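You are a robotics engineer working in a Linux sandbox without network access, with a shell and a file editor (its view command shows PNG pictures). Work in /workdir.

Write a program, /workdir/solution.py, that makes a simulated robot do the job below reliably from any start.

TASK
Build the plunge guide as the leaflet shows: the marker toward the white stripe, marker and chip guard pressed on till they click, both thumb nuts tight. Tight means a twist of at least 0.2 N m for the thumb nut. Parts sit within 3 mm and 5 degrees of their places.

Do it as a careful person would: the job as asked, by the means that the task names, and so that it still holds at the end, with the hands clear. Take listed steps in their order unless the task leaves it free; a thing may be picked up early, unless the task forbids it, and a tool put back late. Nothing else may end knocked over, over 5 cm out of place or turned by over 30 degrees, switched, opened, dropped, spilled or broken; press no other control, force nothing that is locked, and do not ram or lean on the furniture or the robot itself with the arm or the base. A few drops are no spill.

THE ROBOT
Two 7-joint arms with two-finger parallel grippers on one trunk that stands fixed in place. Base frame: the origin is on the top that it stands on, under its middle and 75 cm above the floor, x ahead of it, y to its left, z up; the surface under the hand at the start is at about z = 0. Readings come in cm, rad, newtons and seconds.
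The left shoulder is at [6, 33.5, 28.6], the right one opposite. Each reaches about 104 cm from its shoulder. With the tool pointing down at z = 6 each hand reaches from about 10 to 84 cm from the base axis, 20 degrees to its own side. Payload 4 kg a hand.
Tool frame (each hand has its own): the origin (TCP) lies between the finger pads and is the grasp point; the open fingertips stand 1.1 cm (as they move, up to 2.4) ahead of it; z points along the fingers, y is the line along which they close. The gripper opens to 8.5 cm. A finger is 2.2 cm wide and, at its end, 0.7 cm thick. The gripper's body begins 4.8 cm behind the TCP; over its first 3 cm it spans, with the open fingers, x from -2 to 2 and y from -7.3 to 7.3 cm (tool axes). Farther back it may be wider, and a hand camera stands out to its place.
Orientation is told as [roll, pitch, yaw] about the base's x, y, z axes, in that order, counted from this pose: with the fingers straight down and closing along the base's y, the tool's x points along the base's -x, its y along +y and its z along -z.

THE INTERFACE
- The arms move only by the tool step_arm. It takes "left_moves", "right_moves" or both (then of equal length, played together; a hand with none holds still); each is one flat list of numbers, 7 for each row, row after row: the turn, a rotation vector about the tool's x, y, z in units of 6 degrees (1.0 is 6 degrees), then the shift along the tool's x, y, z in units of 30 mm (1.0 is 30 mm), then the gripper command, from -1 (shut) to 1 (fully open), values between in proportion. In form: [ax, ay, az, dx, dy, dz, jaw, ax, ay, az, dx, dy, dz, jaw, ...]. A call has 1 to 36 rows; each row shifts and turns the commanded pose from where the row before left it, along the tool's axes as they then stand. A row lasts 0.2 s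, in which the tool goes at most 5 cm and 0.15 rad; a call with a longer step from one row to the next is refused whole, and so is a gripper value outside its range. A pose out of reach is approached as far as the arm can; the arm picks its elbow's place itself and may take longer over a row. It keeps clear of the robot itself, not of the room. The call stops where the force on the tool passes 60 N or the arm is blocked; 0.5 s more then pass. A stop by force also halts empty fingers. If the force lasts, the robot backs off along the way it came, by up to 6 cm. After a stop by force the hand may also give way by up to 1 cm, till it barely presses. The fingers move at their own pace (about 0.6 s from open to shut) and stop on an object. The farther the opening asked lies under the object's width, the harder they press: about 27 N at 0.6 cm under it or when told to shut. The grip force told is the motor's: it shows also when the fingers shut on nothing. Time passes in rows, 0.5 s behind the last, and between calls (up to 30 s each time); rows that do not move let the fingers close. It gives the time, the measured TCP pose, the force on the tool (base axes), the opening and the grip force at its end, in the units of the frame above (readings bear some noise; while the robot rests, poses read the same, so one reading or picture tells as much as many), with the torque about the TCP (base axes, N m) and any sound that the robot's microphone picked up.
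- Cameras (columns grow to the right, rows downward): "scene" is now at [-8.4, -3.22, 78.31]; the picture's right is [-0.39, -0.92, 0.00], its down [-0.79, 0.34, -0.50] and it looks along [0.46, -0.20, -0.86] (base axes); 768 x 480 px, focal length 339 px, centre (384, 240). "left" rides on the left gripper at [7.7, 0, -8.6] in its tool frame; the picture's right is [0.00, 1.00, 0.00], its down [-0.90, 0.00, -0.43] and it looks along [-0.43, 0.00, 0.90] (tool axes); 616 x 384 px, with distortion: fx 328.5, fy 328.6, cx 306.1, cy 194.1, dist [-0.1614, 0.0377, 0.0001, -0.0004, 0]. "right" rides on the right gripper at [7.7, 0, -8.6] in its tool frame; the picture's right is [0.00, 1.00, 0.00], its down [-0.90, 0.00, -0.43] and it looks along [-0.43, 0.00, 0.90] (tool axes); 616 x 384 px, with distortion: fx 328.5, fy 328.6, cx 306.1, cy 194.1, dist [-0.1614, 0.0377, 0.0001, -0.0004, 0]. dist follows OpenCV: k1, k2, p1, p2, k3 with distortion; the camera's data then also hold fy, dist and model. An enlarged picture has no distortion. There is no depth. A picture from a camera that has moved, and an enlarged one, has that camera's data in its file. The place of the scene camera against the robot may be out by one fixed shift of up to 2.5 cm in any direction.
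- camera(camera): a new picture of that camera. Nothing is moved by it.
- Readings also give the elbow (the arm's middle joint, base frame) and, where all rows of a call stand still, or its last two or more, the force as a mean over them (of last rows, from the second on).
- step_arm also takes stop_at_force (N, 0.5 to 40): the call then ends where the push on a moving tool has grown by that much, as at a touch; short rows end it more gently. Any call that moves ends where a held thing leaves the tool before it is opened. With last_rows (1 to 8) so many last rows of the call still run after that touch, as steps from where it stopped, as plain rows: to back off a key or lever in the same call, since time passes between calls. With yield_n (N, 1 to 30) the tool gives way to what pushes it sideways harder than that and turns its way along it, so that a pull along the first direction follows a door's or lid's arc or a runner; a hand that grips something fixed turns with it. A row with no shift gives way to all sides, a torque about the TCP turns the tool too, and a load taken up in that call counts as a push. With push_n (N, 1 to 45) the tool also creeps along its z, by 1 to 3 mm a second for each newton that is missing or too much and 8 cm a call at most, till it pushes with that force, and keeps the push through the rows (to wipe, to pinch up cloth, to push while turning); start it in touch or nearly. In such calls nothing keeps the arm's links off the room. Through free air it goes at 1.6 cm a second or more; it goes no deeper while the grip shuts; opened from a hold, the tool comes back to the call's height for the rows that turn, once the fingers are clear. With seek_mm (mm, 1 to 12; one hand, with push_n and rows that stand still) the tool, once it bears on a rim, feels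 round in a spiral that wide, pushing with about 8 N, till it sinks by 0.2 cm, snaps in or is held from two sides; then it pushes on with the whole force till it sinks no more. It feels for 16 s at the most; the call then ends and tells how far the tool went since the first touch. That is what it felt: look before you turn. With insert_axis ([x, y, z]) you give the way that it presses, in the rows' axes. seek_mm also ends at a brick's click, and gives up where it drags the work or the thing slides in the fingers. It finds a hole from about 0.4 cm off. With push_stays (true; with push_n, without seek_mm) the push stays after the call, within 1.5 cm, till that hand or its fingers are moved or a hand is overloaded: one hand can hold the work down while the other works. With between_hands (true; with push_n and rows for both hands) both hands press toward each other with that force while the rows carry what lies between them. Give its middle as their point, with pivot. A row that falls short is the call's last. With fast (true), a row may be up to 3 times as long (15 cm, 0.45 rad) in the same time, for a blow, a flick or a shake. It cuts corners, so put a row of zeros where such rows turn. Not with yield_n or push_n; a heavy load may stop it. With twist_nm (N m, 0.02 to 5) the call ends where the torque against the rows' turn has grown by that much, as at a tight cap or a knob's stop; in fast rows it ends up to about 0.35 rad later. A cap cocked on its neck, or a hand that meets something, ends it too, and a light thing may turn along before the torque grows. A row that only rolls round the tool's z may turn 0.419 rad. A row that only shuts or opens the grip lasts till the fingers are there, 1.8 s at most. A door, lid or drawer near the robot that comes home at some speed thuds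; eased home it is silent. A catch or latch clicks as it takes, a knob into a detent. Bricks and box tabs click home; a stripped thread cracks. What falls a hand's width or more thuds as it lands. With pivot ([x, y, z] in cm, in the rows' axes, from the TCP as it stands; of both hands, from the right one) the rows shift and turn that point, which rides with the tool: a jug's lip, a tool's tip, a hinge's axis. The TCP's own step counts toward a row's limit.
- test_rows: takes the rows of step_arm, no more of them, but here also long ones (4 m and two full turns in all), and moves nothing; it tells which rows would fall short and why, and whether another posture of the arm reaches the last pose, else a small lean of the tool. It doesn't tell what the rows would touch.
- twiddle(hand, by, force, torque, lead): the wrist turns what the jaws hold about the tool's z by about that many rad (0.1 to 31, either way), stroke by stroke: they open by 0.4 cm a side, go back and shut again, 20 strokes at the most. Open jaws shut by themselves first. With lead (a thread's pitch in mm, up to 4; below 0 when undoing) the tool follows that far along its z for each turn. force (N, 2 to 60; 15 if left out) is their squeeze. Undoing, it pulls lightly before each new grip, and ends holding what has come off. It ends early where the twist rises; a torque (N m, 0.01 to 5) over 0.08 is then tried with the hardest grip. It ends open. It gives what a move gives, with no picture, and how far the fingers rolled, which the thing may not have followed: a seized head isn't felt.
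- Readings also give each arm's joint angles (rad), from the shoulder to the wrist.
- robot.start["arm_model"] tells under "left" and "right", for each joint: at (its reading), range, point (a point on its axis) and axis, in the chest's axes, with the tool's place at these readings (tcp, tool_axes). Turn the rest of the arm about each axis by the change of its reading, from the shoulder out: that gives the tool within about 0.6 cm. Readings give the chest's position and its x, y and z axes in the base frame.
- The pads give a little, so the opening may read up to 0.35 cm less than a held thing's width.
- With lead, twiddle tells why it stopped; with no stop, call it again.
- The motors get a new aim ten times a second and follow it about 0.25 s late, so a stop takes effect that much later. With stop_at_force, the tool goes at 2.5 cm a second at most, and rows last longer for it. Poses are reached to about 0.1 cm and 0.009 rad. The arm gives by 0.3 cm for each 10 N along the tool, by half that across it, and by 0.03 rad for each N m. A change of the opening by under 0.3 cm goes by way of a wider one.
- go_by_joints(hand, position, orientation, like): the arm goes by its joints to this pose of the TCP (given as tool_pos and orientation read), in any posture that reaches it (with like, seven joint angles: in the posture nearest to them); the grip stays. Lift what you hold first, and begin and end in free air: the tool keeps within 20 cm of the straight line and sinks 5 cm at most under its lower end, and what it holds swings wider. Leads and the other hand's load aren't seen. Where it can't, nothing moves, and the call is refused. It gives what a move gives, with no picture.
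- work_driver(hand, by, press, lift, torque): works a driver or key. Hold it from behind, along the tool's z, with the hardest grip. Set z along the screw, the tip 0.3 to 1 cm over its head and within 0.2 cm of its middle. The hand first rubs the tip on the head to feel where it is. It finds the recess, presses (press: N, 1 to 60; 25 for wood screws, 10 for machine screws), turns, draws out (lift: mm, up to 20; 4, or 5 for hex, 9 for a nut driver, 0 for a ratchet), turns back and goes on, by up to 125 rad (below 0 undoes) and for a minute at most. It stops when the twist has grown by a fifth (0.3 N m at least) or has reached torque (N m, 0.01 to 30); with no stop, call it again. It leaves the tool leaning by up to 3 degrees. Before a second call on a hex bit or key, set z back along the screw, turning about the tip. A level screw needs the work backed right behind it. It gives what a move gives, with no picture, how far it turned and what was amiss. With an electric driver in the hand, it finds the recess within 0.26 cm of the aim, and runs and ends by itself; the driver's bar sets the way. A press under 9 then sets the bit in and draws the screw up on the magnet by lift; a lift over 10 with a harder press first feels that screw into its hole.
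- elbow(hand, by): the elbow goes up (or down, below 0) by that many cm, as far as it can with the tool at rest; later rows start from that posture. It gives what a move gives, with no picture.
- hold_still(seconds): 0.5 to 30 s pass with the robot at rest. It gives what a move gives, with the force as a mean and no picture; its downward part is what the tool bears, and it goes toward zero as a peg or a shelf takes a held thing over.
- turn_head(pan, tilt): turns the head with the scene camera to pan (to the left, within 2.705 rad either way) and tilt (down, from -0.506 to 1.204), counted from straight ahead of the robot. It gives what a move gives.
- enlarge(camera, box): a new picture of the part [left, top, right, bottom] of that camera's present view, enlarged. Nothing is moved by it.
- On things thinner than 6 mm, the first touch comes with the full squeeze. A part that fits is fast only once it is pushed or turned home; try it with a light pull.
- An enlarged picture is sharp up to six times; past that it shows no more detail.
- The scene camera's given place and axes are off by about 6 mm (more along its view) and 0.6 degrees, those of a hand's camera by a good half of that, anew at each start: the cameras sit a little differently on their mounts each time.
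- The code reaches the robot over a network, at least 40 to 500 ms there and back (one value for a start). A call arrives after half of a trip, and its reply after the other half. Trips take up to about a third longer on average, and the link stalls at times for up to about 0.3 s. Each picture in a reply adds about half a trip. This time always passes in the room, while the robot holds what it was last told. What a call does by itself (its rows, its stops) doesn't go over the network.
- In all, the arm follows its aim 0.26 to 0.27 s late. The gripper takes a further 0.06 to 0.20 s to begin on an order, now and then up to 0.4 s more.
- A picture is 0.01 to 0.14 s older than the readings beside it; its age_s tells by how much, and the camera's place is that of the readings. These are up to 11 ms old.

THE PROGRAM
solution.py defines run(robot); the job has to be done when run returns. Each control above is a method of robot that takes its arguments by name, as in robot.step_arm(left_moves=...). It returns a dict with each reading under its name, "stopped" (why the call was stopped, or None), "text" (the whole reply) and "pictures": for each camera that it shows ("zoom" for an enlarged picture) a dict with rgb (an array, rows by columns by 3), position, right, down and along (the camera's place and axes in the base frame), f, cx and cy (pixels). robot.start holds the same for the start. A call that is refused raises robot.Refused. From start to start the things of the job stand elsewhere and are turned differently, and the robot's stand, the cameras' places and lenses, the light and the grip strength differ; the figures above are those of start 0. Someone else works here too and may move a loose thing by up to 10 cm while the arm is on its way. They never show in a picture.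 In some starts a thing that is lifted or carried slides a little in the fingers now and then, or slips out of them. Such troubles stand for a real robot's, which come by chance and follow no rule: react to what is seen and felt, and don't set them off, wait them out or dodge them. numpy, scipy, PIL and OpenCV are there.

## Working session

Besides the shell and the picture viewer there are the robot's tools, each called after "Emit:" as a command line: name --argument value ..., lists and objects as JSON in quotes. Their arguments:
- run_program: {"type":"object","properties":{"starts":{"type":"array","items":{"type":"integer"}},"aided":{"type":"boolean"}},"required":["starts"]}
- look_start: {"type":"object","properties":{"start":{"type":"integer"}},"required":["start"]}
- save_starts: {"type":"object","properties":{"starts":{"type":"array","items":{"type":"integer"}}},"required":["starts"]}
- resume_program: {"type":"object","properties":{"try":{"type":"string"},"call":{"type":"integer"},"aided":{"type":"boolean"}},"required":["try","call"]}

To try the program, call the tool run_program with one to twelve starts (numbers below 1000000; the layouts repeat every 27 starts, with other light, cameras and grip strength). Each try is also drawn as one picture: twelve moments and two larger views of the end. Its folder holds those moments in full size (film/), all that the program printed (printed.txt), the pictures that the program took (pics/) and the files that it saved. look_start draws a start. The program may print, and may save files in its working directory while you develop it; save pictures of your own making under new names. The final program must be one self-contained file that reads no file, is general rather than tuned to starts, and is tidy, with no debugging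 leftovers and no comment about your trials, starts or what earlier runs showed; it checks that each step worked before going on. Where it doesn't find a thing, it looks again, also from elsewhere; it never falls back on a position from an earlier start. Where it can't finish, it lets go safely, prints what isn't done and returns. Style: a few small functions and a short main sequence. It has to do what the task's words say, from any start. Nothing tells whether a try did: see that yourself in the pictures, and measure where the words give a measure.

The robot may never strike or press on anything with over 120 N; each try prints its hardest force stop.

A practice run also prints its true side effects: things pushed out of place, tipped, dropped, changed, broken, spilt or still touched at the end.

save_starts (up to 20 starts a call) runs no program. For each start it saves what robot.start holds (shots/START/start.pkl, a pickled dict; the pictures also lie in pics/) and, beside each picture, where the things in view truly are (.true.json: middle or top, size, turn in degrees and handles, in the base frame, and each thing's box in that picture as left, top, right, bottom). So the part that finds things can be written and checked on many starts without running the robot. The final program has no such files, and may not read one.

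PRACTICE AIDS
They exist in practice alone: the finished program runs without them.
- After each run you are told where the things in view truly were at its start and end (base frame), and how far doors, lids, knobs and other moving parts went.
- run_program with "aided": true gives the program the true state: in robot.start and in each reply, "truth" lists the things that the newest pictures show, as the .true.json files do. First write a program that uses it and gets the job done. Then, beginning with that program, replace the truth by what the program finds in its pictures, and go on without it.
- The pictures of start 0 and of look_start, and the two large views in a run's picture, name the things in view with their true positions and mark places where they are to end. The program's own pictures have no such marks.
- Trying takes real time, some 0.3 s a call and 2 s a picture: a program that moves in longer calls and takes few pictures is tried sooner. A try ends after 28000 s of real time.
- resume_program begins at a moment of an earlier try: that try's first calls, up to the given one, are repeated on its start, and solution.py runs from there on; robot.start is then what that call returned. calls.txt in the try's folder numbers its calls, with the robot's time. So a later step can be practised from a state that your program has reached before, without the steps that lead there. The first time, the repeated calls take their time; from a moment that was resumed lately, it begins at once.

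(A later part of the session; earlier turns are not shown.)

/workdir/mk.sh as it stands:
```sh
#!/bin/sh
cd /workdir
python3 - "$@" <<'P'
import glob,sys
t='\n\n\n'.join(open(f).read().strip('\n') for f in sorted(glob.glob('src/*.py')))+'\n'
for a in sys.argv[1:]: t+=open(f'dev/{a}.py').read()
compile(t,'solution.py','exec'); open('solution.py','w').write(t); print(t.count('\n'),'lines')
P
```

```bash
cd /workdir && cat src/f_bench* src/g_plans*
```

```text
# ---------------------------------------------------------------- finding things

SURE, FAIR = 0.75, 0.6      # shares of a model's edges that a picture must show
VIEWS = ((9, 22), (3, 33), (14, 17), (-2, 20), (12, 36))


class Bench:
    """The two hands and all that is known of the things on the table."""

    def __init__(self, robot):
        self.hands = [Hand(robot, "left", 1), Hand(robot, "right", -1)]
        self.base, self.leaflet, self.stand, self.rest = Part("base"), Part("leaflet"), Part("stand"), Part("rest")
        self.parts = parts_in_order()
        self.spindle = next(part for part in self.parts if part.name == "spindle")

    def solids(self, *but):
        things = [self.base, self.leaflet, self.stand, self.rest, *self.parts]
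        return MAST + FEET + [solid for thing in things if thing.at is not None and thing not in but
                              for solid in thing.solids()]

    def seat(self, part):
        return self.base.at @ pose(*part.seat)

    def seated(self, part):
        return upright(part.at) and norm((part.at - self.seat(part))[:3, 3] / (0.5, 0.5, 1.3)) < 1

    def other(self, hand):
        return self.hands[hand is self.hands[0]]

    def obstacles(self, hand, *but, parked=False):
        other = self.other(hand)
        posture = joints_for(other.sign, self.parking(other)) if parked else other.joints
        return TABLE + self.solids(hand.load, *but) + arm_solids(other.sign, posture)

    def go(self, hand, goal):
        hand.travel(goal, self.obstacles(hand))

    def parking(self, hand):
        """High up at the hand's own side, but not far past the things on the table."""
        aside = 33 if self.base.at is None else np.clip(hand.sign * self.base.at[1, 3] + 40, 33, 50)
        return pose(40, hand.sign * aside, 50, np.pi) @ DOWN

    def park(self, hand):
        if apart(hand.at, self.parking(hand)) > 2:
            self.go(hand, self.parking(hand))

    def face(self, hand, thing, near):
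        """Takes a hand to a pose close to another, from which its camera sees much of a thing."""
        solids, balls, edges = self.obstacles(hand), hand.balls(), thing.kind.edges[::2]

        def cost(view):
            hiding = self.solids(hand.load) + (hand.load.solids(view @ hand.held) if hand.load else [])
            seen = len(hand.imagine(view).shown(edges, thing.at, hiding)) / len(edges)
            return strain(hand.sign, [view], balls, solids) + 0.04 * apart(view, near) - 5 * seen

        shifts = pose(yaw=yaw_of(near)) @ poses((-16, -8, 0, 8, 16), (-9, 0, 9))
        self.go(hand, min((pose(*shift[:3, 3]) @ near for shift in shifts), key=cost))

    def examine(self, hand, thing, guess, span=0.6):
        """Fits a thing that stands near a guess in an enlarged picture."""
        return locate(hand.look_at(thing.solids(guess), span + 0.3), thing, [guess], span, self.solids(thing))

    def examine_fallen(self, hand, thing, guess):
        """Fits a thing that lies near a guess, whichever way up."""
        place = raised(level(guess, thing.kind.height / 2), -apply(guess, (0, 0, thing.kind.height / 2))[2])
        guesses = np.vstack([place @ headings(thing.kind, rest, 1.2) for rest in thing.rests])
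        return locate(hand.look_at(thing.solids(guess), 1.8), thing, guesses, 1.0, self.solids(thing))

    def confirm(self, hand, thing, guess, span=0.6):
        """Makes a thing's place exact."""
        frame, share = self.examine(hand, thing, guess, span)
        if share < FAIR:
            raise Trouble(f"the {thing.name} isn't where it was")
        thing.at = frame

    def hints(self, thing):
        """Where a thing may well be."""
        if thing is self.base:
            return [] if thing.at is None else [thing.at]
        stand = [raised(self.stand.at, thing.kind.lies)] if thing is self.spindle and self.stand.at is not None else []
        return stand + ([self.seat(thing)] if thing.dropped else [])

    def search(self, thing, pictures, middle, span):
        """Looks for a thing in wide pictures of hands that still stand where they took them."""
        for guess, picture in product(self.hints(thing), pictures):
            frame, share = self.examine(picture.hand, thing, guess)
            if share > SURE:
                thing.at = frame
                return True
        others, best, tried = self.solids(thing), FAIR, []
        found = sorted(((score, frame, picture.hand) for picture, rest in product(pictures, thing.rests)
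                        for score, frame in candidates(picture, thing.kind, rest, middle, span, others)),
                       key=lambda candidate: -candidate[0])
        for score, guess, hand in found:
            if best > SURE or len(tried) == 6:
                break
            if len(thing.rests) > 1:
                if any(hand is by and apart(level(guess, thing.kind.height / 2), at) < 1 for by, at in tried):
                    continue
                frame, share = self.examine_fallen(hand, thing, guess)
            else:
                frame, share = self.examine(hand, thing, guess)
            tried.append((hand, level(guess, thing.kind.height / 2)))
            if share > best and distances(apply(frame, thing.kind.body), others).min() > -0.1:
                thing.at, best = frame, share
        return best > FAIR

    def overlook(self, middle):
        """Takes both hands to one place after another, and yields their wide pictures."""
        for ahead, aside in VIEWS:
            goals = [pose(max(middle[0] + ahead, 24), middle[1] + hand.sign * aside, 42, np.pi, 0.2) @ DOWN
                     for hand in self.hands]
            pictures = []
            for hand, goal in sorted(zip(self.hands, goals), key=lambda pair: pair[0].sign * (pair[0].at - pair[1])[1, 3]):
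                with suppress(Trouble):
                    self.go(hand, goal)
                    pictures.append(hand.look())
            yield pictures

    def find_base(self):
        for pictures in self.overlook((22, 0)):
            if self.search(self.base, pictures, (20, 0), 45):
                self.base.at = pose(*self.base.at[:2, 3], yaw=yaw_of(self.base.at))
                return pictures
        raise Trouble("the base wasn't found")

    def find_leaflet(self, pictures):
        x, y = self.base.at[:2, 3]
        frames = poses(np.arange(x + 12, x + 45, 0.8), np.arange(y - 26, y + 26, 0.8), np.radians(np.arange(-124, -55, 3)))
        for stride, blur, keep in ((5, 3.0, 1500), (1, 2.0, 1)):
            scores = sum(picture.agreement(self.leaflet.kind.edges[::stride], frames, blur) for picture in pictures)
            frames = frames[np.argsort(scores)[-keep:]]
        self.leaflet.at = frames[0]

    def find_parts(self):
        """Makes sure of the base, and looks for every part whose place isn't known."""
        if self.spindle.at is None and not self.spindle.done:
            self.stand.at = None
        wanted = [self.stand] + sorted((part for part in self.parts if not part.done),
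                                       key=lambda part: (part.kind.colour == "grey", -part.kind.width))
        for pictures in self.overlook(self.base.at[:2, 3]):
            if not self.search(self.base, pictures, self.base.at[:2, 3], 14):
                continue
            for part in wanted:
                if part.at is None and self.search(part, pictures, self.base.at[:2, 3], 52):
                    if part.name == "bridge" and self.rest.at is None:
                        self.rest.at = raised(part.at, -part.kind.lies)
            if all(part.at is not None for part in wanted):
                return
        for part in wanted[1:]:
            if part.at is None:
                part.lose()

    def circle_base(self, hand):
        """Pictures of the base from above, with the wrist turned three ways."""
        self.park(self.other(hand))
        balls, solids = hand.balls(), self.obstacles(hand)
        views = [(tilt, self.base.at @ pose(z=9, yaw=yaw) @ DOWN @ pose(pitch=tilt) @ pose(z=-21))
                 for tilt in (0, 0.25, -0.25, 0.5, -0.5) for yaw in np.arange(18) * np.pi / 9]
        views = [(strain(hand.sign, [view], balls, solids) + abs(tilt), view) for tilt, view in views]
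        views = [(cost, joints_for(hand.sign, view)[6], view) for cost, view in views if cost < np.inf]
        for wrist in (-1.5, 0, 1.5) if views else ():
            with suppress(Trouble):
                self.go(hand, min(views, key=lambda view: view[0] + (view[1] - wrist) ** 2)[2])
                yield hand.look_at(self.base.solids(), 1.5)

    def calibrate(self, hand):
        """Finds how a hand's camera sits on its mount: so that all its views put the base in one place."""
        points = self.base.kind.edges[::9, :3]

        def misses(values):
            truly = apply(self.base.at @ pose(*values[6:8], yaw=values[8]), points)
            off = [apply(given @ pose(*values[:6]) @ local, points) - truly for given, local in seen]
            return np.r_[np.ravel(off) / 0.05, values[:3] / 0.4, values[3:6] / 0.006]

        for _ in range(3):
            pictures = list(self.circle_base(hand))
            for span in (1.2, 0.6):
                fits = [(*locate(picture, self.base, [self.base.at], span, self.solids(self.base)), picture) for picture in pictures]
                least = max([SURE] + [share - 0.15 for _, share, _ in fits])
                seen = [(picture.given, inv(picture.camera) @ frame) for frame, share, picture in fits if share > least]
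                if seen:
                    values = least_squares(misses, np.zeros(9)).x
                    hand.mount, self.base.at = pose(*values[:6]), self.base.at @ pose(*values[6:8], yaw=values[8])
            if len(seen) >= 2 and np.abs(misses(values)).max() < 6:
                hand.calibrated = True
                return self.park(hand)
            self.find_base()
        raise Trouble(f"the {hand.side} camera didn't get to see the base well")

    def survey(self):
        for hand in self.hands:
            hand.move(raised(hand.at, max(44 - hand.at[2, 3], 0)))
        for hand in sorted(self.hands, key=lambda hand: -abs(hand.at[1, 3])):
            self.park(hand)
        self.find_leaflet(self.find_base())
        for hand in self.hands:
            self.calibrate(hand)
        self.find_parts()
# ---------------------------------------------------------------- choosing a hold

SLIGHT, STEEP = (0, 0.17, -0.17, 0.35, -0.35), (0.52, -0.52, 0.7, -0.7, 0.87, -0.87, 1.05, -1.05)
TAKING, LEAVING = 1.2, 0.9      # how much wider than a part the fingers open


@dataclass
class Plan:
    """Which hand takes a part and how, and where on the table it sets it down if it can't fit it with that hold."""
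    cost: float = np.inf
    hand: Hand = None
    hold: np.ndarray = None
    spot: np.ndarray = None


def breadth(kind, hold):
    """How wide a part is between the fingers: it is held by its sides or by its ends."""
    return kind.height if abs(hold[2, 1]) > 0.7 else kind.width


def upright_holds(kind, tilts):
    """Poses of the tool in the frame of a part that stands upright."""
    for tilt, side in product(tilts, (0, np.pi) if kind.turns else (0,)):
        height = kind.tips + 0.9 * np.cos(tilt) + 1.1 * abs(np.sin(tilt))
        yield pose(z=height, yaw=side) @ DOWN @ pose(pitch=tilt) @ pose(z=0.9 - tip_reach(kind.width))


def fallen_holds(kind, tilts, start, end):
    """The same for a fallen part, with the fingertips clear of the table at its start and its end."""
    pitch, ways = np.pi if start[2, 2] < -0.5 else LYING, list(product(kind.grips, (0, np.pi)))
    if pitch == LYING and kind.height < 6:
        ways += product([kind.height / 2], (np.pi / 2, -np.pi / 2))
    for tilt, (grip, side) in product(tilts, ways):
        hold = pose(z=grip, pitch=-pitch) @ pose(yaw=side) @ DOWN @ pose(pitch=tilt) @ pose(z=0.9)
        width = breadth(kind, hold)
        tips = np.array(list(product((-1.1, 1.1), np.multiply((-0.5, 0.5), width + TAKING + 1.4), [0])))
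        for rest in (kind.grounded(frame) for frame in (start, end) if frame is not None):
            hold = inv(rest) @ raised(rest @ hold, max(0.25 - apply(rest @ hold, tips)[:, 2].min(), 0))
        if apply(inv(hold), np.array([(0, 0, grip - 0.4), (0, 0, grip + 0.4)]))[:, 2].min() < 0:
            yield hold @ pose(z=-tip_reach(width))


def best_turn(bench, hand, part, frame, hold, opening, heights):
    """Of the turns in which a part looks the same at a place, the easiest for a hand, and its strain."""
    solids, balls = bench.obstacles(hand, part, parked=True), hand_balls(breadth(part.kind, hold) + opening)
    turns = part.kind.turns or np.arange(1 if part.kind.swivel(frame) else 24) * np.pi / 12
    frames = [frame @ pose(yaw=turn) for turn in turns]
    costs = [strain(hand.sign, [raised(frame @ hold, height) for height in heights], balls, solids) for frame in frames]
    return min(costs), frames[np.argmin(costs)]


def best_take(bench, hand, part, hold, frame):
    return best_turn(bench, hand, part, frame, hold, TAKING, (0, 4, 9))


def best_put(bench, hand, part, hold):
    options = [(*best_turn(bench, hand, part, bench.seat(part), hold, LEAVING, (drop, drop + 4, part.entry + 4)), drop)
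               for drop in part.drops]
    return min(options, key=lambda option: option[0] + option[2])


def best_plan(bench, part, start, tilts, spot=None):
    """The easiest way to take a part from a start to its place, or to a spot on the table."""
    best = Plan()
    holds = upright_holds(part.kind, tilts) if upright(start) else fallen_holds(part.kind, tilts, start, spot)
    for hold, hand in product(holds, bench.hands):
        lean = np.arccos(min(1, *(-(frame @ hold)[2, 2] for frame in (start, pose() if spot is None else spot))))
        cost = 8 * lean if lean < 1.2 else np.inf
        if cost < best.cost:
            cost += best_take(bench, hand, part, hold, start)[0]
        if cost < best.cost:
            cost += (best_put(bench, hand, part, hold) if spot is None else best_take(bench, hand, part, hold, spot))[0]
        if cost < best.cost:
            best = Plan(cost, hand, hold, spot)
    return best


def free_spots(bench, part, rest):
    """Poses on the table with much room round them, the best first."""
    x, y = bench.base.at[:2, 3]
    yaws = np.arange(8 if part.kind.swivel(rest) else 1) * np.pi / 4
    spots = poses(np.arange(16, x + 24, 2), np.arange(y - 32, y + 33, 2), yaws) @ rest
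    points = apply(spots, corners(part.kind.solids[:2])[::3])
    gaps = distances(points.reshape(-1, 3), bench.solids(part)).min(0).reshape(len(spots), -1).min(1)
    merit = np.where(gaps > 2, np.minimum(gaps, 7) - 0.05 * norm(spots[:, :2, 3] - (30, 0), axis=1), -np.inf)
    while merit.max() > -np.inf:
        spot = spots[merit.argmax()]
        yield spot
        merit[norm(spots[:, :2, 3] - spot[:2, 3], axis=1) + 4 * norm(spots[:, :2, 1] - spot[:2, 1], axis=1) < 7] = -np.inf


def stops(bench, part, rest, tilts):
    """Ways to set a part down on a free spot, from which it can go on: if upright to its place, if lying to upright."""
    for spot in islice(free_spots(bench, part, rest), 14):
        onward = None if upright(spot) or part is bench.spindle else pose(*spot[:2, 3])
        if best_plan(bench, part, spot, tilts, onward).cost < np.inf:
            yield best_plan(bench, part, part.at, SLIGHT + STEEP, spot)


def plans(bench, part):
    """A nearly upright hold; else a stop on the table for a new hold; else a steep hold."""
    slight, steep = ((0,), ()) if part.name == "thumb nut" else (SLIGHT, STEEP)
    if upright(part.at):
        yield best_plan(bench, part, part.at, slight)
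    if part is not bench.spindle and part.at[2, 2] > -0.5:
        yield from stops(bench, part, pose(), slight)
    if upright(part.at) or part is bench.spindle:
        yield best_plan(bench, part, part.at, slight + steep)
    if not upright(part.at):
        yield from stops(bench, part, part.rests[1], STEEP)


def plan(bench, part):
    for way in plans(bench, part):
        if way.cost < np.inf:
            return way
    raise Trouble(f"no hand can take the {part.name} to its place")
```

```bash
cd /workdir && cat src/h_steps* && cat dev/wrap.py dev/quick.py dev/drop.py
```

```text
# ---------------------------------------------------------------- handling a part

def pinch(hand):
    """The frame of the place where the pads press."""
    return hand.at @ pose(z=tip_reach(hand.width) - 0.9)


def see_load(hand, picture, guess):
    """Fits the load, which the fingers leave free to slide and to tip in one plane."""
    part = hand.load
    return fit(picture, part.kind.edges, guess, pinch(hand), (0.2, 0.05, 0.2, 0.005, 0.05, 0.005), part.solids(guess))


def take(bench, hand, part, hold):
    frame, width = best_take(bench, hand, part, hold, part.at)[1], breadth(part.kind, hold)
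    hand.open(width + TAKING)
    bench.go(hand, raised(frame @ hold, 8))
    try:
        bench.confirm(hand, part, frame)
        frame = part.at
        hand.move(raised(frame @ hold, corners(part.solids())[:, 2].max() + 4 - (frame @ hold)[2, 3]))
        if not hand.feel(frame @ hold, 6, step=0.5):
            raise Trouble(f"the fingers met something by the {part.name}")
        hand.move(frame @ hold)
        hand.open(0)
        if abs(hand.width - width) > 0.4:
            raise Trouble(f"the fingers missed the {part.name}")
        picture = hand.look_at(part.solids(), 1.0)
        part.at, share = locate(picture, part, [frame], 0.5, bench.solids(part))
        if share < FAIR:
            raise Trouble(f"the {part.name} isn't well in the fingers")
    except Trouble:
        part.lose()
        raise
    hand.load, hand.held, hand.grip, hand.origin = part, inv(hand.at) @ part.at, hand.width, part.at
    hand.seen = inv(picture.camera) @ see_load(hand, picture, part.at)[0]


def review_hold(hand):
    """Sees whether the load has slid or tipped in the fingers since the grasp."""
    part, picture = hand.load, hand.look_at(hand.load.solids(), 1.0)
    before = picture.camera @ hand.seen
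    slides = np.array([pose(x, 0, z, pitch=pitch) for x in np.linspace(-0.5, 0.5, 11)
                       for z in np.linspace(-0.5, 0.9, 15) for pitch in np.linspace(-0.2, 0.2, 11)])
    slid = align(picture, part.kind.edges, before, about(pinch(hand), slides) @ before, 0.05, part.solids())[0]
    same, slid = see_load(hand, picture, before), see_load(hand, picture, slid)
    frame, share = slid if slid[1] > same[1] + 0.05 else same
    shifts = picture.pixels(apply(frame, part.kind.body)) - picture.pixels(apply(before, part.kind.body))
    if share > FAIR and norm(shifts, axis=1).max() > 0.06 * picture.scale(frame[:3, 3]):
        hand.held, hand.seen = hand.held @ inv(before) @ frame, inv(picture.camera) @ frame
        part.at = hand.at @ hand.held


def carry(hand, frame, height, force, step=0.25):
    """Moves the load slowly to a height over a pose; tells whether it got there without meeting this force."""
    return hand.feel(raised(frame, height) @ inv(hand.held), force, step)


def line_up(hand, seat, heights):
    """Eases the load through some heights over its way in, till it stands straight over that."""
    for step, height in enumerate((*heights, *[0.3] * 5)):
        off = (hand.load.at - seat)[:2, 3]
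        if step >= len(heights) and norm(off) < 0.06:
            break
        carry(hand, pose(*0.4 * off) @ seat, hand.load.entry + height, 6, step=0.5)


def let_go(hand):
    hand.open(hand.width + LEAVING)
    hand.move(raised(hand.at, 3), step=1)
    hand.move(raised(hand.at, max(5, 22 - hand.at[2, 3])))


def set_down(bench, hand, spot):
    part = hand.load
    hand.move(raised(hand.at, 8), step=2)
    spot = best_take(bench, hand, part, inv(hand.held), spot)[1]
    bench.go(hand, raised(spot, 8 if part is bench.spindle else 3) @ inv(hand.held))
    review_hold(hand)
    if carry(hand, spot, 0.6, 4, step=0.5):
        carry(hand, spot, -0.8, 4, step=0.15)
    part.at = spot
    let_go(hand)


def bring(bench, hand):
    """Brings the load to just over its way in. Gives its place and how high over that it is to be let go."""
    part = hand.load
    hand.move(raised(hand.at, 8), step=2)
    _, seat, drop = best_put(bench, hand, part, inv(hand.held))
    above, within = raised(seat, part.entry + 3) @ inv(hand.held), inv(bench.base.at) @ seat
    bench.face(hand, bench.base, raised(above, max(26 - above[2, 3], 0)))
    bench.confirm(hand, bench.base, bench.base.at, 0.4)
    seat = bench.base.at @ within
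    bench.go(hand, raised(seat, part.entry + 3) @ inv(hand.held))
    review_hold(hand)
    line_up(hand, seat, (1.4, 0.9, 0.5))
    return seat, drop


def sink(hand, seat, drop):
    """Lowers the load; tells whether it got down to a height over its place."""
    part = hand.load
    stages = [(part.entry - 3, 10, 0.25), (drop + 0.6, 10, 0.5)] * (part.entry > 4)
    for stage in (*stages, (drop - 0.2, 10 if stages else 6, 0.2)):
        if not carry(hand, seat, *stage):
            break
    return (part.at - seat)[2, 3] < drop + 0.4


def lower(hand, seat, drop):
    """Lowers the load to its place; if it catches, lines it up anew, and then feels for the way in."""
    if sink(hand, seat, drop):
        return True
    if (hand.load.at - seat)[2, 3] > hand.load.entry - 1:
        line_up(hand, seat, (0.6,))
    if not sink(hand, seat, drop):
        hand.press(12, seek_mm=3)
    return (hand.load.at - seat)[2, 3] < drop + 0.4


def click_on(hand, seat, drop):
    hand.clicked = False
    carry(hand, seat, drop - 0.2, 10, step=0.2)
    for force in (8, 14, 20):
        if not hand.clicked:
            hand.press(force)
    return hand.clicked


def screw_on(hand, seat, drop):
    carry(hand, seat, drop + 0.3, 3, step=0.15)
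    hand.load = None
    for _ in range(6):
        reply = hand.read(hand.robot.twiddle(hand=hand.side, by=31, lead=1.25, torque=0.3))
        if reply["stopped"]:
            break
    return "torque asked for" in (reply["stopped"] or "")


FASTENING = {"chip guard": click_on, "marker": click_on, "thumb nut": screw_on}


def put(bench, hand):
    part = hand.load
    for attempt in range(3):
        if attempt == 0 and bench.seated(part):
            seat, drop = pose(*bench.seat(part)[:3, 3], yaw_of(part.at)), 0
        else:
            seat, drop = bring(bench, hand)
        part.fast = FASTENING.get(part.name, lower)(hand, seat, drop)
        if part.fast:
            part.at = seat
            return let_go(hand)
        if not hand.load:
            part.lose()
            break
    raise Trouble(f"the {part.name} doesn't go home")


def inspect(bench, hand, part):
    """Looks whether a part sits in its place; from then on it counts as a piece of the base."""
    seat = part.at = bench.seat(part)
    for turn in (0, 0.8, -1.6):
        bench.face(hand, part, about(seat, pose(yaw=turn)) @ hand.at)
        frame, share = fit(hand.look_at(part.solids()), KINDS[part.name].edges, seat, seat, (0.1, 0.1, 0.3, 0, 0, 0),
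                           bench.solids(), 0.3)
        if share > FAIR and apart(frame, seat) < 0.45:
            bench.base.kind.solids = bench.base.kind.solids + part.solids(pose(*part.seat))
            part.at, part.done = None, True
            return
    part.lose()
    raise Trouble(f"the {part.name} isn't seen in its place")


def advance(bench, part):
    """Takes a part to its place, or a step nearer to that."""
    if part.at is None:
        raise Trouble(f"the {part.name} wasn't found")
    if bench.seated(part) and (part.fast or part.name not in FASTENING):
        return inspect(bench, min(bench.hands, key=lambda hand: apart(hand.at, part.at)), part)
    way = plan(bench, part)
    bench.park(bench.other(way.hand))
    take(bench, way.hand, part, way.hold)
    if way.spot is not None:
        return set_down(bench, way.hand, way.spot)
    put(bench, way.hand)
    inspect(bench, way.hand, part)


def release(bench):
    """Puts back what a hand still holds, and takes the hands up."""
    for hand in bench.hands:
        for _ in range(2):
            with suppress(Trouble):
                if hand.load:
                    set_down(bench, hand, hand.origin)
        with suppress(Trouble):
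            if hand.load:
                hand.feel(raised(hand.at, -hand.at[2, 3]), 4, step=0.5)
                hand.load.lose()
            if hand.load or hand.at[2, 3] < 24:
                let_go(hand)


def install(bench, part):
    for _ in range(9):
        try:
            advance(bench, part)
        except Trouble as trouble:
            print(f"trouble: {trouble}")
            release(bench)
            bench.find_parts()
        if part.done:
            return
    raise Trouble(f"the {part.name} can't be fitted")


def run(robot):
    bench = Bench(robot)
    try:
        bench.survey()
        for part in bench.parts:
            install(bench, part)
    except (Trouble, robot.Refused) as trouble:
        release(bench)
        print(f"{trouble}; not done:", ", ".join(part.name for part in bench.parts if not part.done))
    for hand in bench.hands:
        with suppress(Trouble):
            bench.park(hand)


# ======== development wrapper
import pickle, time, traceback, sys
_log = open('log.txt', 'w'); _D = dict(pics=[], fits=[], calls=[]); _truth = {}; _t0 = time.time(); _now = [0, 0]
np.set_printoptions(precision=3, suppress=True, linewidth=200)
def note(*a): print(f'[{_now[0]} {_now[1]:.0f}s]', *a, file=_log, flush=True)
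_NM = {'plunge guide base':'base','green spring':'spring','guide carriage':'carriage','flanged bearing':'bearing','drill spindle':'spindle','guide bridge':'bridge','tracking marker':'marker','spindle stand':'stand'}
class _Robot:
    def __init__(s, r): s.r = r; s.start = r.start; s.Refused = r.Refused
    def __getattr__(s, name):
        def call(**kw):
            _now[0] += 1
            try: r = getattr(s.r, name)(**kw)
            except s.Refused as e: note('REFUSED', name, e); _now[0] -= 1; raise
            _now[1] = r.get('time_s', _now[1])
            if r.get('pictures'): _truth['now'] = r.get('truth')
            _D['calls'].append((name, {k: (len(v) // 7 if k.endswith('moves') else v) for k, v in kw.items()}, {k: v for k, v in r.items() if k != 'pictures'}))
            odd = [l for l in r['text'].split('\n') if not l.startswith(('left_', 'right_', 'time_s', 'chest', 'head pan', 'left joints', 'right joints', 'truth'))]
            if name not in ('camera', 'enlarge') and (r.get('stopped') or odd): note('  >', name, ' | '.join(odd).replace('the force on the tool changed by as much as was asked', 'F')[:400])
            return r
        return call
_init = Picture.__init__
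def _pinit(s, data, hand):
    _init(s, data, hand); s.n = len(_D['pics']); s.truth = _truth.get('now')
    _D['pics'].append(dict(pic={**data, 'rgb': cv2.imencode('.png', data['rgb'])[1]}, side=hand.side, at=hand.at, width=hand.width, mount=hand.mount, truth=s.truth, call=_now[0]))
Picture.__init__ = _pinit
_fit = fit
def fit(picture, edges, guess, pivot, spread, solids, *a, **k):
    pictures = [picture]; T, share = _fit(picture, edges, guess, pivot, spread, solids, *a, **k)
    name = next((n for n, kind in KINDS.items() if np.array_equal(kind.edges, edges[:len(kind.edges)])), '?'); err = ''
    c = [t for t in pictures[0].truth or [] if _NM.get(t['name'], t['name']) == name]
    if c:
        mid = apply(T, np.array((0, -1.6 * (name == 'carriage'), {"spring": 2.75}.get(name, KINDS[name].height / 2))))
        t = min(c, key=lambda t: norm(t['centre'] - mid)); err = f"true-off {(mid - t['centre']).round(2)} tilt {t['tilt']}"
        if KINDS[name].turns: err += f" yaw {(np.degrees(yaw_of(T)) - t['yaw'] + 180) % 360 - 180:.1f}"
    d = inv(guess) @ T
    note(f"  fit#{len(_D['fits'])} {name} {pictures[0].hand.side[0]} {share:.2f} at {T[:3,3].round(2)} p{np.degrees(np.arccos(np.clip(T[2,2],-1,1))):.0f} d {d[:3,3].round(2)} {np.degrees(turn_between(guess,T)).round(1)}", err)
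    _D['fits'].append(dict(name=name, pics=[p.n for p in pictures], mount=pictures[0].hand.mount, guess=guess, pivot=pivot, edges=edges, spread=spread, solids=solids, a=a, k=k, T=T, share=share))
    return T, share
def _traced(owner, name, show=lambda *a, r=None: ''):
    f = owner[name] if isinstance(owner, dict) else getattr(owner, name)
    def g(*a, **k):
        label = ' '.join([name] + [x.name if isinstance(x, Part) else x.side for x in a if isinstance(x, (Part, Hand))])
        t = time.process_time()
        try: r = f(*a, **k)
        except Trouble as e: note(label, 'TROUBLE', e); raise
        note(label, 'done', show(*a, r=r), f'cpu {time.process_time()-t:.1f}'); return r
    owner.__setitem__(name, g) if isinstance(owner, dict) else setattr(owner, name, g)
_traced(Bench, 'calibrate', lambda b, h, r: (h.mount[:3, 3].round(2), turn_between(pose(), h.mount).round(4)))
_traced(Bench, 'find_parts')
for _n in ('take', 'put', 'set_down', 'inspect'): _traced(globals(), _n, lambda b, h, *a, r: f'w {h.width} q {h.joints.round(1)}')
for _n in ('lower', 'click_on', 'screw_on'): _traced(globals(), _n, lambda h, seat, *a, r: f'{r} off {(h.at @ h.held - seat)[:3, 3].round(2)} {a}')
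_traced(Hand, 'press', lambda h, f, *a, r: f'{f} z {h.at[2, 3]:.2f}')
_traced(globals(), 'plan', lambda *a, r: f'{r.hand.side} {np.degrees(np.arccos(-r.hold[2, 2])):.0f} cost {r.cost:.1f} via {r.spot if r.spot is None else r.spot[:3, 3]}')
FASTENING.update({k: globals()[v.__name__] for k, v in FASTENING.items()})
_review = review_hold
def review_hold(h):
    old = h.held; _review(h)
    if h.held is not old: note('SLID', (inv(old) @ h.held)[:3, 3].round(2), np.degrees(turn_between(old, h.held)).round(1))
_release = release
def release(b): note('RELEASE', sys.exc_info()[1]); _release(b)
_run = run
def run(robot):
    try: _run(_Robot(robot))
    except Exception: note(traceback.format_exc()); print(traceback.format_exc()[-300:])
    finally: note('END real', round(time.time() - _t0), 'cpu', round(time.process_time())); pickle.dump(_D, open('log.pkl', 'wb'))


def _short(hand, seat, drop):
    carry(hand, seat, drop + 0.3, 3, step=0.15); part, hand.load = hand.load, None
    hand.read(hand.robot.twiddle(hand=hand.side, by=4, lead=1.25, torque=0.3)); part.seat = (*part.seat[:2], part.seat[2] + 0.8)
    return True
FASTENING["thumb nut"] = _short


# practice only: lets each part fall once, to exercise the recovery
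_dropped = set(); _bring = bring
def bring(bench, hand):
    part = hand.load; rng = np.random.default_rng([bench.parts.index(part), int(bench.hands[0].view.given[0, 3] * 1e3)])
    if part not in _dropped and rng.random() < _P.get(part.name, 1):
        _dropped.add(part); hand.move(raised(hand.at, 8), step=2)
        seat = best_put(bench, hand, part, inv(hand.held))[1]; f = rng.uniform(0, _F)
        goal = pose(*(f * (seat - part.at))[:2, 3], rng.uniform(0, 10)) @ hand.at @ pose(pitch=rng.uniform(-0.6, 0.6))
        for lift in (0, 6, 12):
            if strain(hand.sign, [raised(goal, lift)], hand.balls(), bench.obstacles(hand)) < 3: bench.go(hand, raised(goal, lift)); break
        note('DROP', part.name, part.at[:3, 3].round(1)); hand.jaw = 1.0; hand.play([[0] * 6]); hand.width = 0.0
        try: hand.check_load()
        finally: hand.width = 8.5
    _dropped.add(part)
    return _bring(bench, hand)
_P = {}; _F = 0.35
```

```bash
cd /workdir && ./mk.sh wrap quick && cat dev/story.py dev/odd.py && cat dev/mc.py dev/cases.py
```

```text
1332 lines
import sys,re,glob
# story.py RUNPREFIX [starts]: drops, plans and troubles; a fit only where it is the last before a plan or a take
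for d in sorted(glob.glob(f'/workdir/runs/{sys.argv[1]}_start*'),key=lambda d:int(d.split('start')[-1])):
    if sys.argv[2:] and d.split('start')[-1] not in sys.argv[2:]: continue
    print('==',d.split('/')[-1]); best=None; seen=set(); odd=False
    for l in open(d+'/log.txt'):
        l=re.sub(r'\s+',' ',l.replace('np.float64','')).strip(); l=re.sub(r' cpu [\d.]+$|; the commanded.*','',l); l=re.sub(r'^\[(\d+) \d+s\]',r'\1',l)
        m=re.search(r'fit#(\d+) (.*?) [lr] ([\d.]+) at (\[.*?\]) (p\d+).*?(true-off.*)?$',l)
        if m:
            if m[2] not in('base','stand') and (best is None or float(m[3])>best[0]): best=(float(m[3]),f'#{m[1]} {m[2]} {m[3]} {m[4]} {m[5]} {m[6]}')
            continue
        if 'find_parts done' in l:
            if odd and best and best[1].split(' ',1)[1][:22] not in seen: print('      found',best[1]); seen.add(best[1].split(' ',1)[1][:22])
        elif re.search('RELEASE|DROP|Error|REFUSED|press |False|limit|END|NOTE',l) or (odd and re.search('plan .* done|SLID',l)) or ('> ' in l and 'stopped' in l and not l.endswith('F') and 'torque asked' not in l):
            odd|='RELEASE' in l
            if l.split(' ',1)[1] not in seen or 'no hand' not in l: print('  ',l[:150])
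            seen.add(l.split(' ',1)[1])
        elif 'inspect' in l and 'done' in l: odd=False
        best=None
import sys,re,glob
# odd.py RUNPREFIX [starts]: unusual lines
for d in sorted(glob.glob(f'/workdir/runs/{sys.argv[1]}_start*'),key=lambda d:int(d.split('start')[-1])):
    if sys.argv[2:] and d.split('start')[-1] not in sys.argv[2:]: continue
    print('==',d.split('/')[-1]); cal=0; last=None; n=0
    for l in open(d+'/log.txt'):
        l=re.sub(r'\s+',' ',l.replace('np.float64','')).strip(); l=re.sub(r' cpu [\d.]+$|; the commanded.*','',l); l=re.sub(r'^\[(\d+) \d+s\]',r'\1',l)
        if 'plan ' in l: cal=1
        m=re.search(r'fit#\d+ (.*?) [lr] ([\d.]+) .*?(?:true-off \[(.*?)\]|$)',l); show=False
        if m:
            off=max(map(abs,map(float,m[3].split()))) if m[3] else 0
            show=cal and (float(m[2])<.68 or off>.3); l=re.sub(r' at \[.*?\]| \[[-\d. ]*\](?= true)','',l)
        elif re.search('RELEASE|DROP|Error|SLID|REFUSED|press|False|limit|END|NOTE',l): show=True
        elif 'heard' in l and 'snap' not in l: show=True
        elif '> ' in l and 'stopped' in l and not l.endswith('F') and 'torque asked' not in l: show=True
        elif 'lower' in l and max(map(abs,map(float,re.search(r'off \[(.*?)\]',l)[1].split()[:2])))>.13: show=True
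        if show:
            n+=1
            if n<=int(__import__('os').environ.get('N',14)): print('  ',l[:170])
exec(open('/workdir/dev/cases.py').read())
def sample_case(seed):
    rng=np.random.default_rng(seed); n=int(rng.integers(11)); k=int(rng.choice([0,1,2,3,5,6,7,9,10]))
    b,p=case(None,n,k,None)
    if p.at is None: return None
    src=p.at[:2,3].copy(); p.lose(); rest=p.rests[int(rng.integers(1,len(p.rests)))]
    S=b.solids(p); xy=src+rng.uniform(0,.8)*(b.base.at[:2,3]-src)+rng.normal(size=2)*5; yaw=rng.uniform(0,7); d=unit(rng.normal(size=2))
    for step in range(200):
        T=pose(*(xy+d*step*.15),0,yaw)@rest
        pts=np.vstack([corners(p.solids(T)),apply(T,p.kind.body),apply(T,np.linspace((0,0,0),(0,0,p.kind.height),9))])
        if distances(pts,S).min()>0.05: break
    p.at=T; return b,p,n,step
if __name__=='x' and len(sys.argv)>2:
  for seed in range(int(sys.argv[1]),int(sys.argv[2])):
    c=sample_case(seed)
    if not c: continue
    b,p,n,step=c; t=time.time(); out=[]
    lab=f"{seed} L{n} {p.name} p{np.degrees(np.arccos(p.at[2,2])):.0f} {level(p.at,p.kind.height/2)[:2,3].round(0)} touch {step>0}"
    try:
        for i in range(5):
            w=plan(b,p); out.append(w.hand.side[0]+('E' if abs(w.hold[2,1])>.7 else '')+f'{w.cost:.0f}')
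            if w.spot is None: break
            p.at=w.spot
        print('OK',lab,*out,round(time.time()-t),flush=True)
    except Trouble: print('NONE',lab,*out,round(time.time()-t),flush=True)
__name__='x'
exec(open('/workdir/dev/plans.py').read())
def case(run,n,k,fit,extra=()):
    b=bench_of(n) if n<12 else None
    if b is None:
        b=Bench(R_(0)); L=[tpose(t) for t in {(t['name'],tuple(np.round(t['centre']))):t for l in load(run)['pics'][:12] for t in l['truth'] or []}.values()]
        for th in [b.base,b.leaflet,b.stand,*b.parts]:
            for i,(nm,T) in enumerate(L):
                if nm==th.name: th.at=T; L.pop(i); break
    for p in b.parts[:k]: b.base.kind.solids=b.base.kind.solids+p.solids(pose(*p.seat)); p.at=None; p.done=True
    p=b.parts[k]
    if fit is not None: p.lose(); p.at=load(run)['fits'][fit]['T']
    return b,p
def say(w): return f"{w.hand.side} cost {w.cost:.1f} th {np.degrees(np.arccos(-w.hold[2,2])):.0f} end {abs(w.hold[2,1])>.7} via {None if w.spot is None else (w.spot[:3,3].round(0), round(np.degrees(np.arccos(w.spot[2,2]))))}"
def why(b,h,p,tool,opening):
    q=joints_for(h.sign,tool)
    if q is None: return 'ik'
    S=b.obstacles(h,p,parked=True); r=room(h.sign,[q],hand_balls(opening),S); i=r.argmin(); return f'{r[i]:.1f}@{S[i][0][:3,3].round(0)}'
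```

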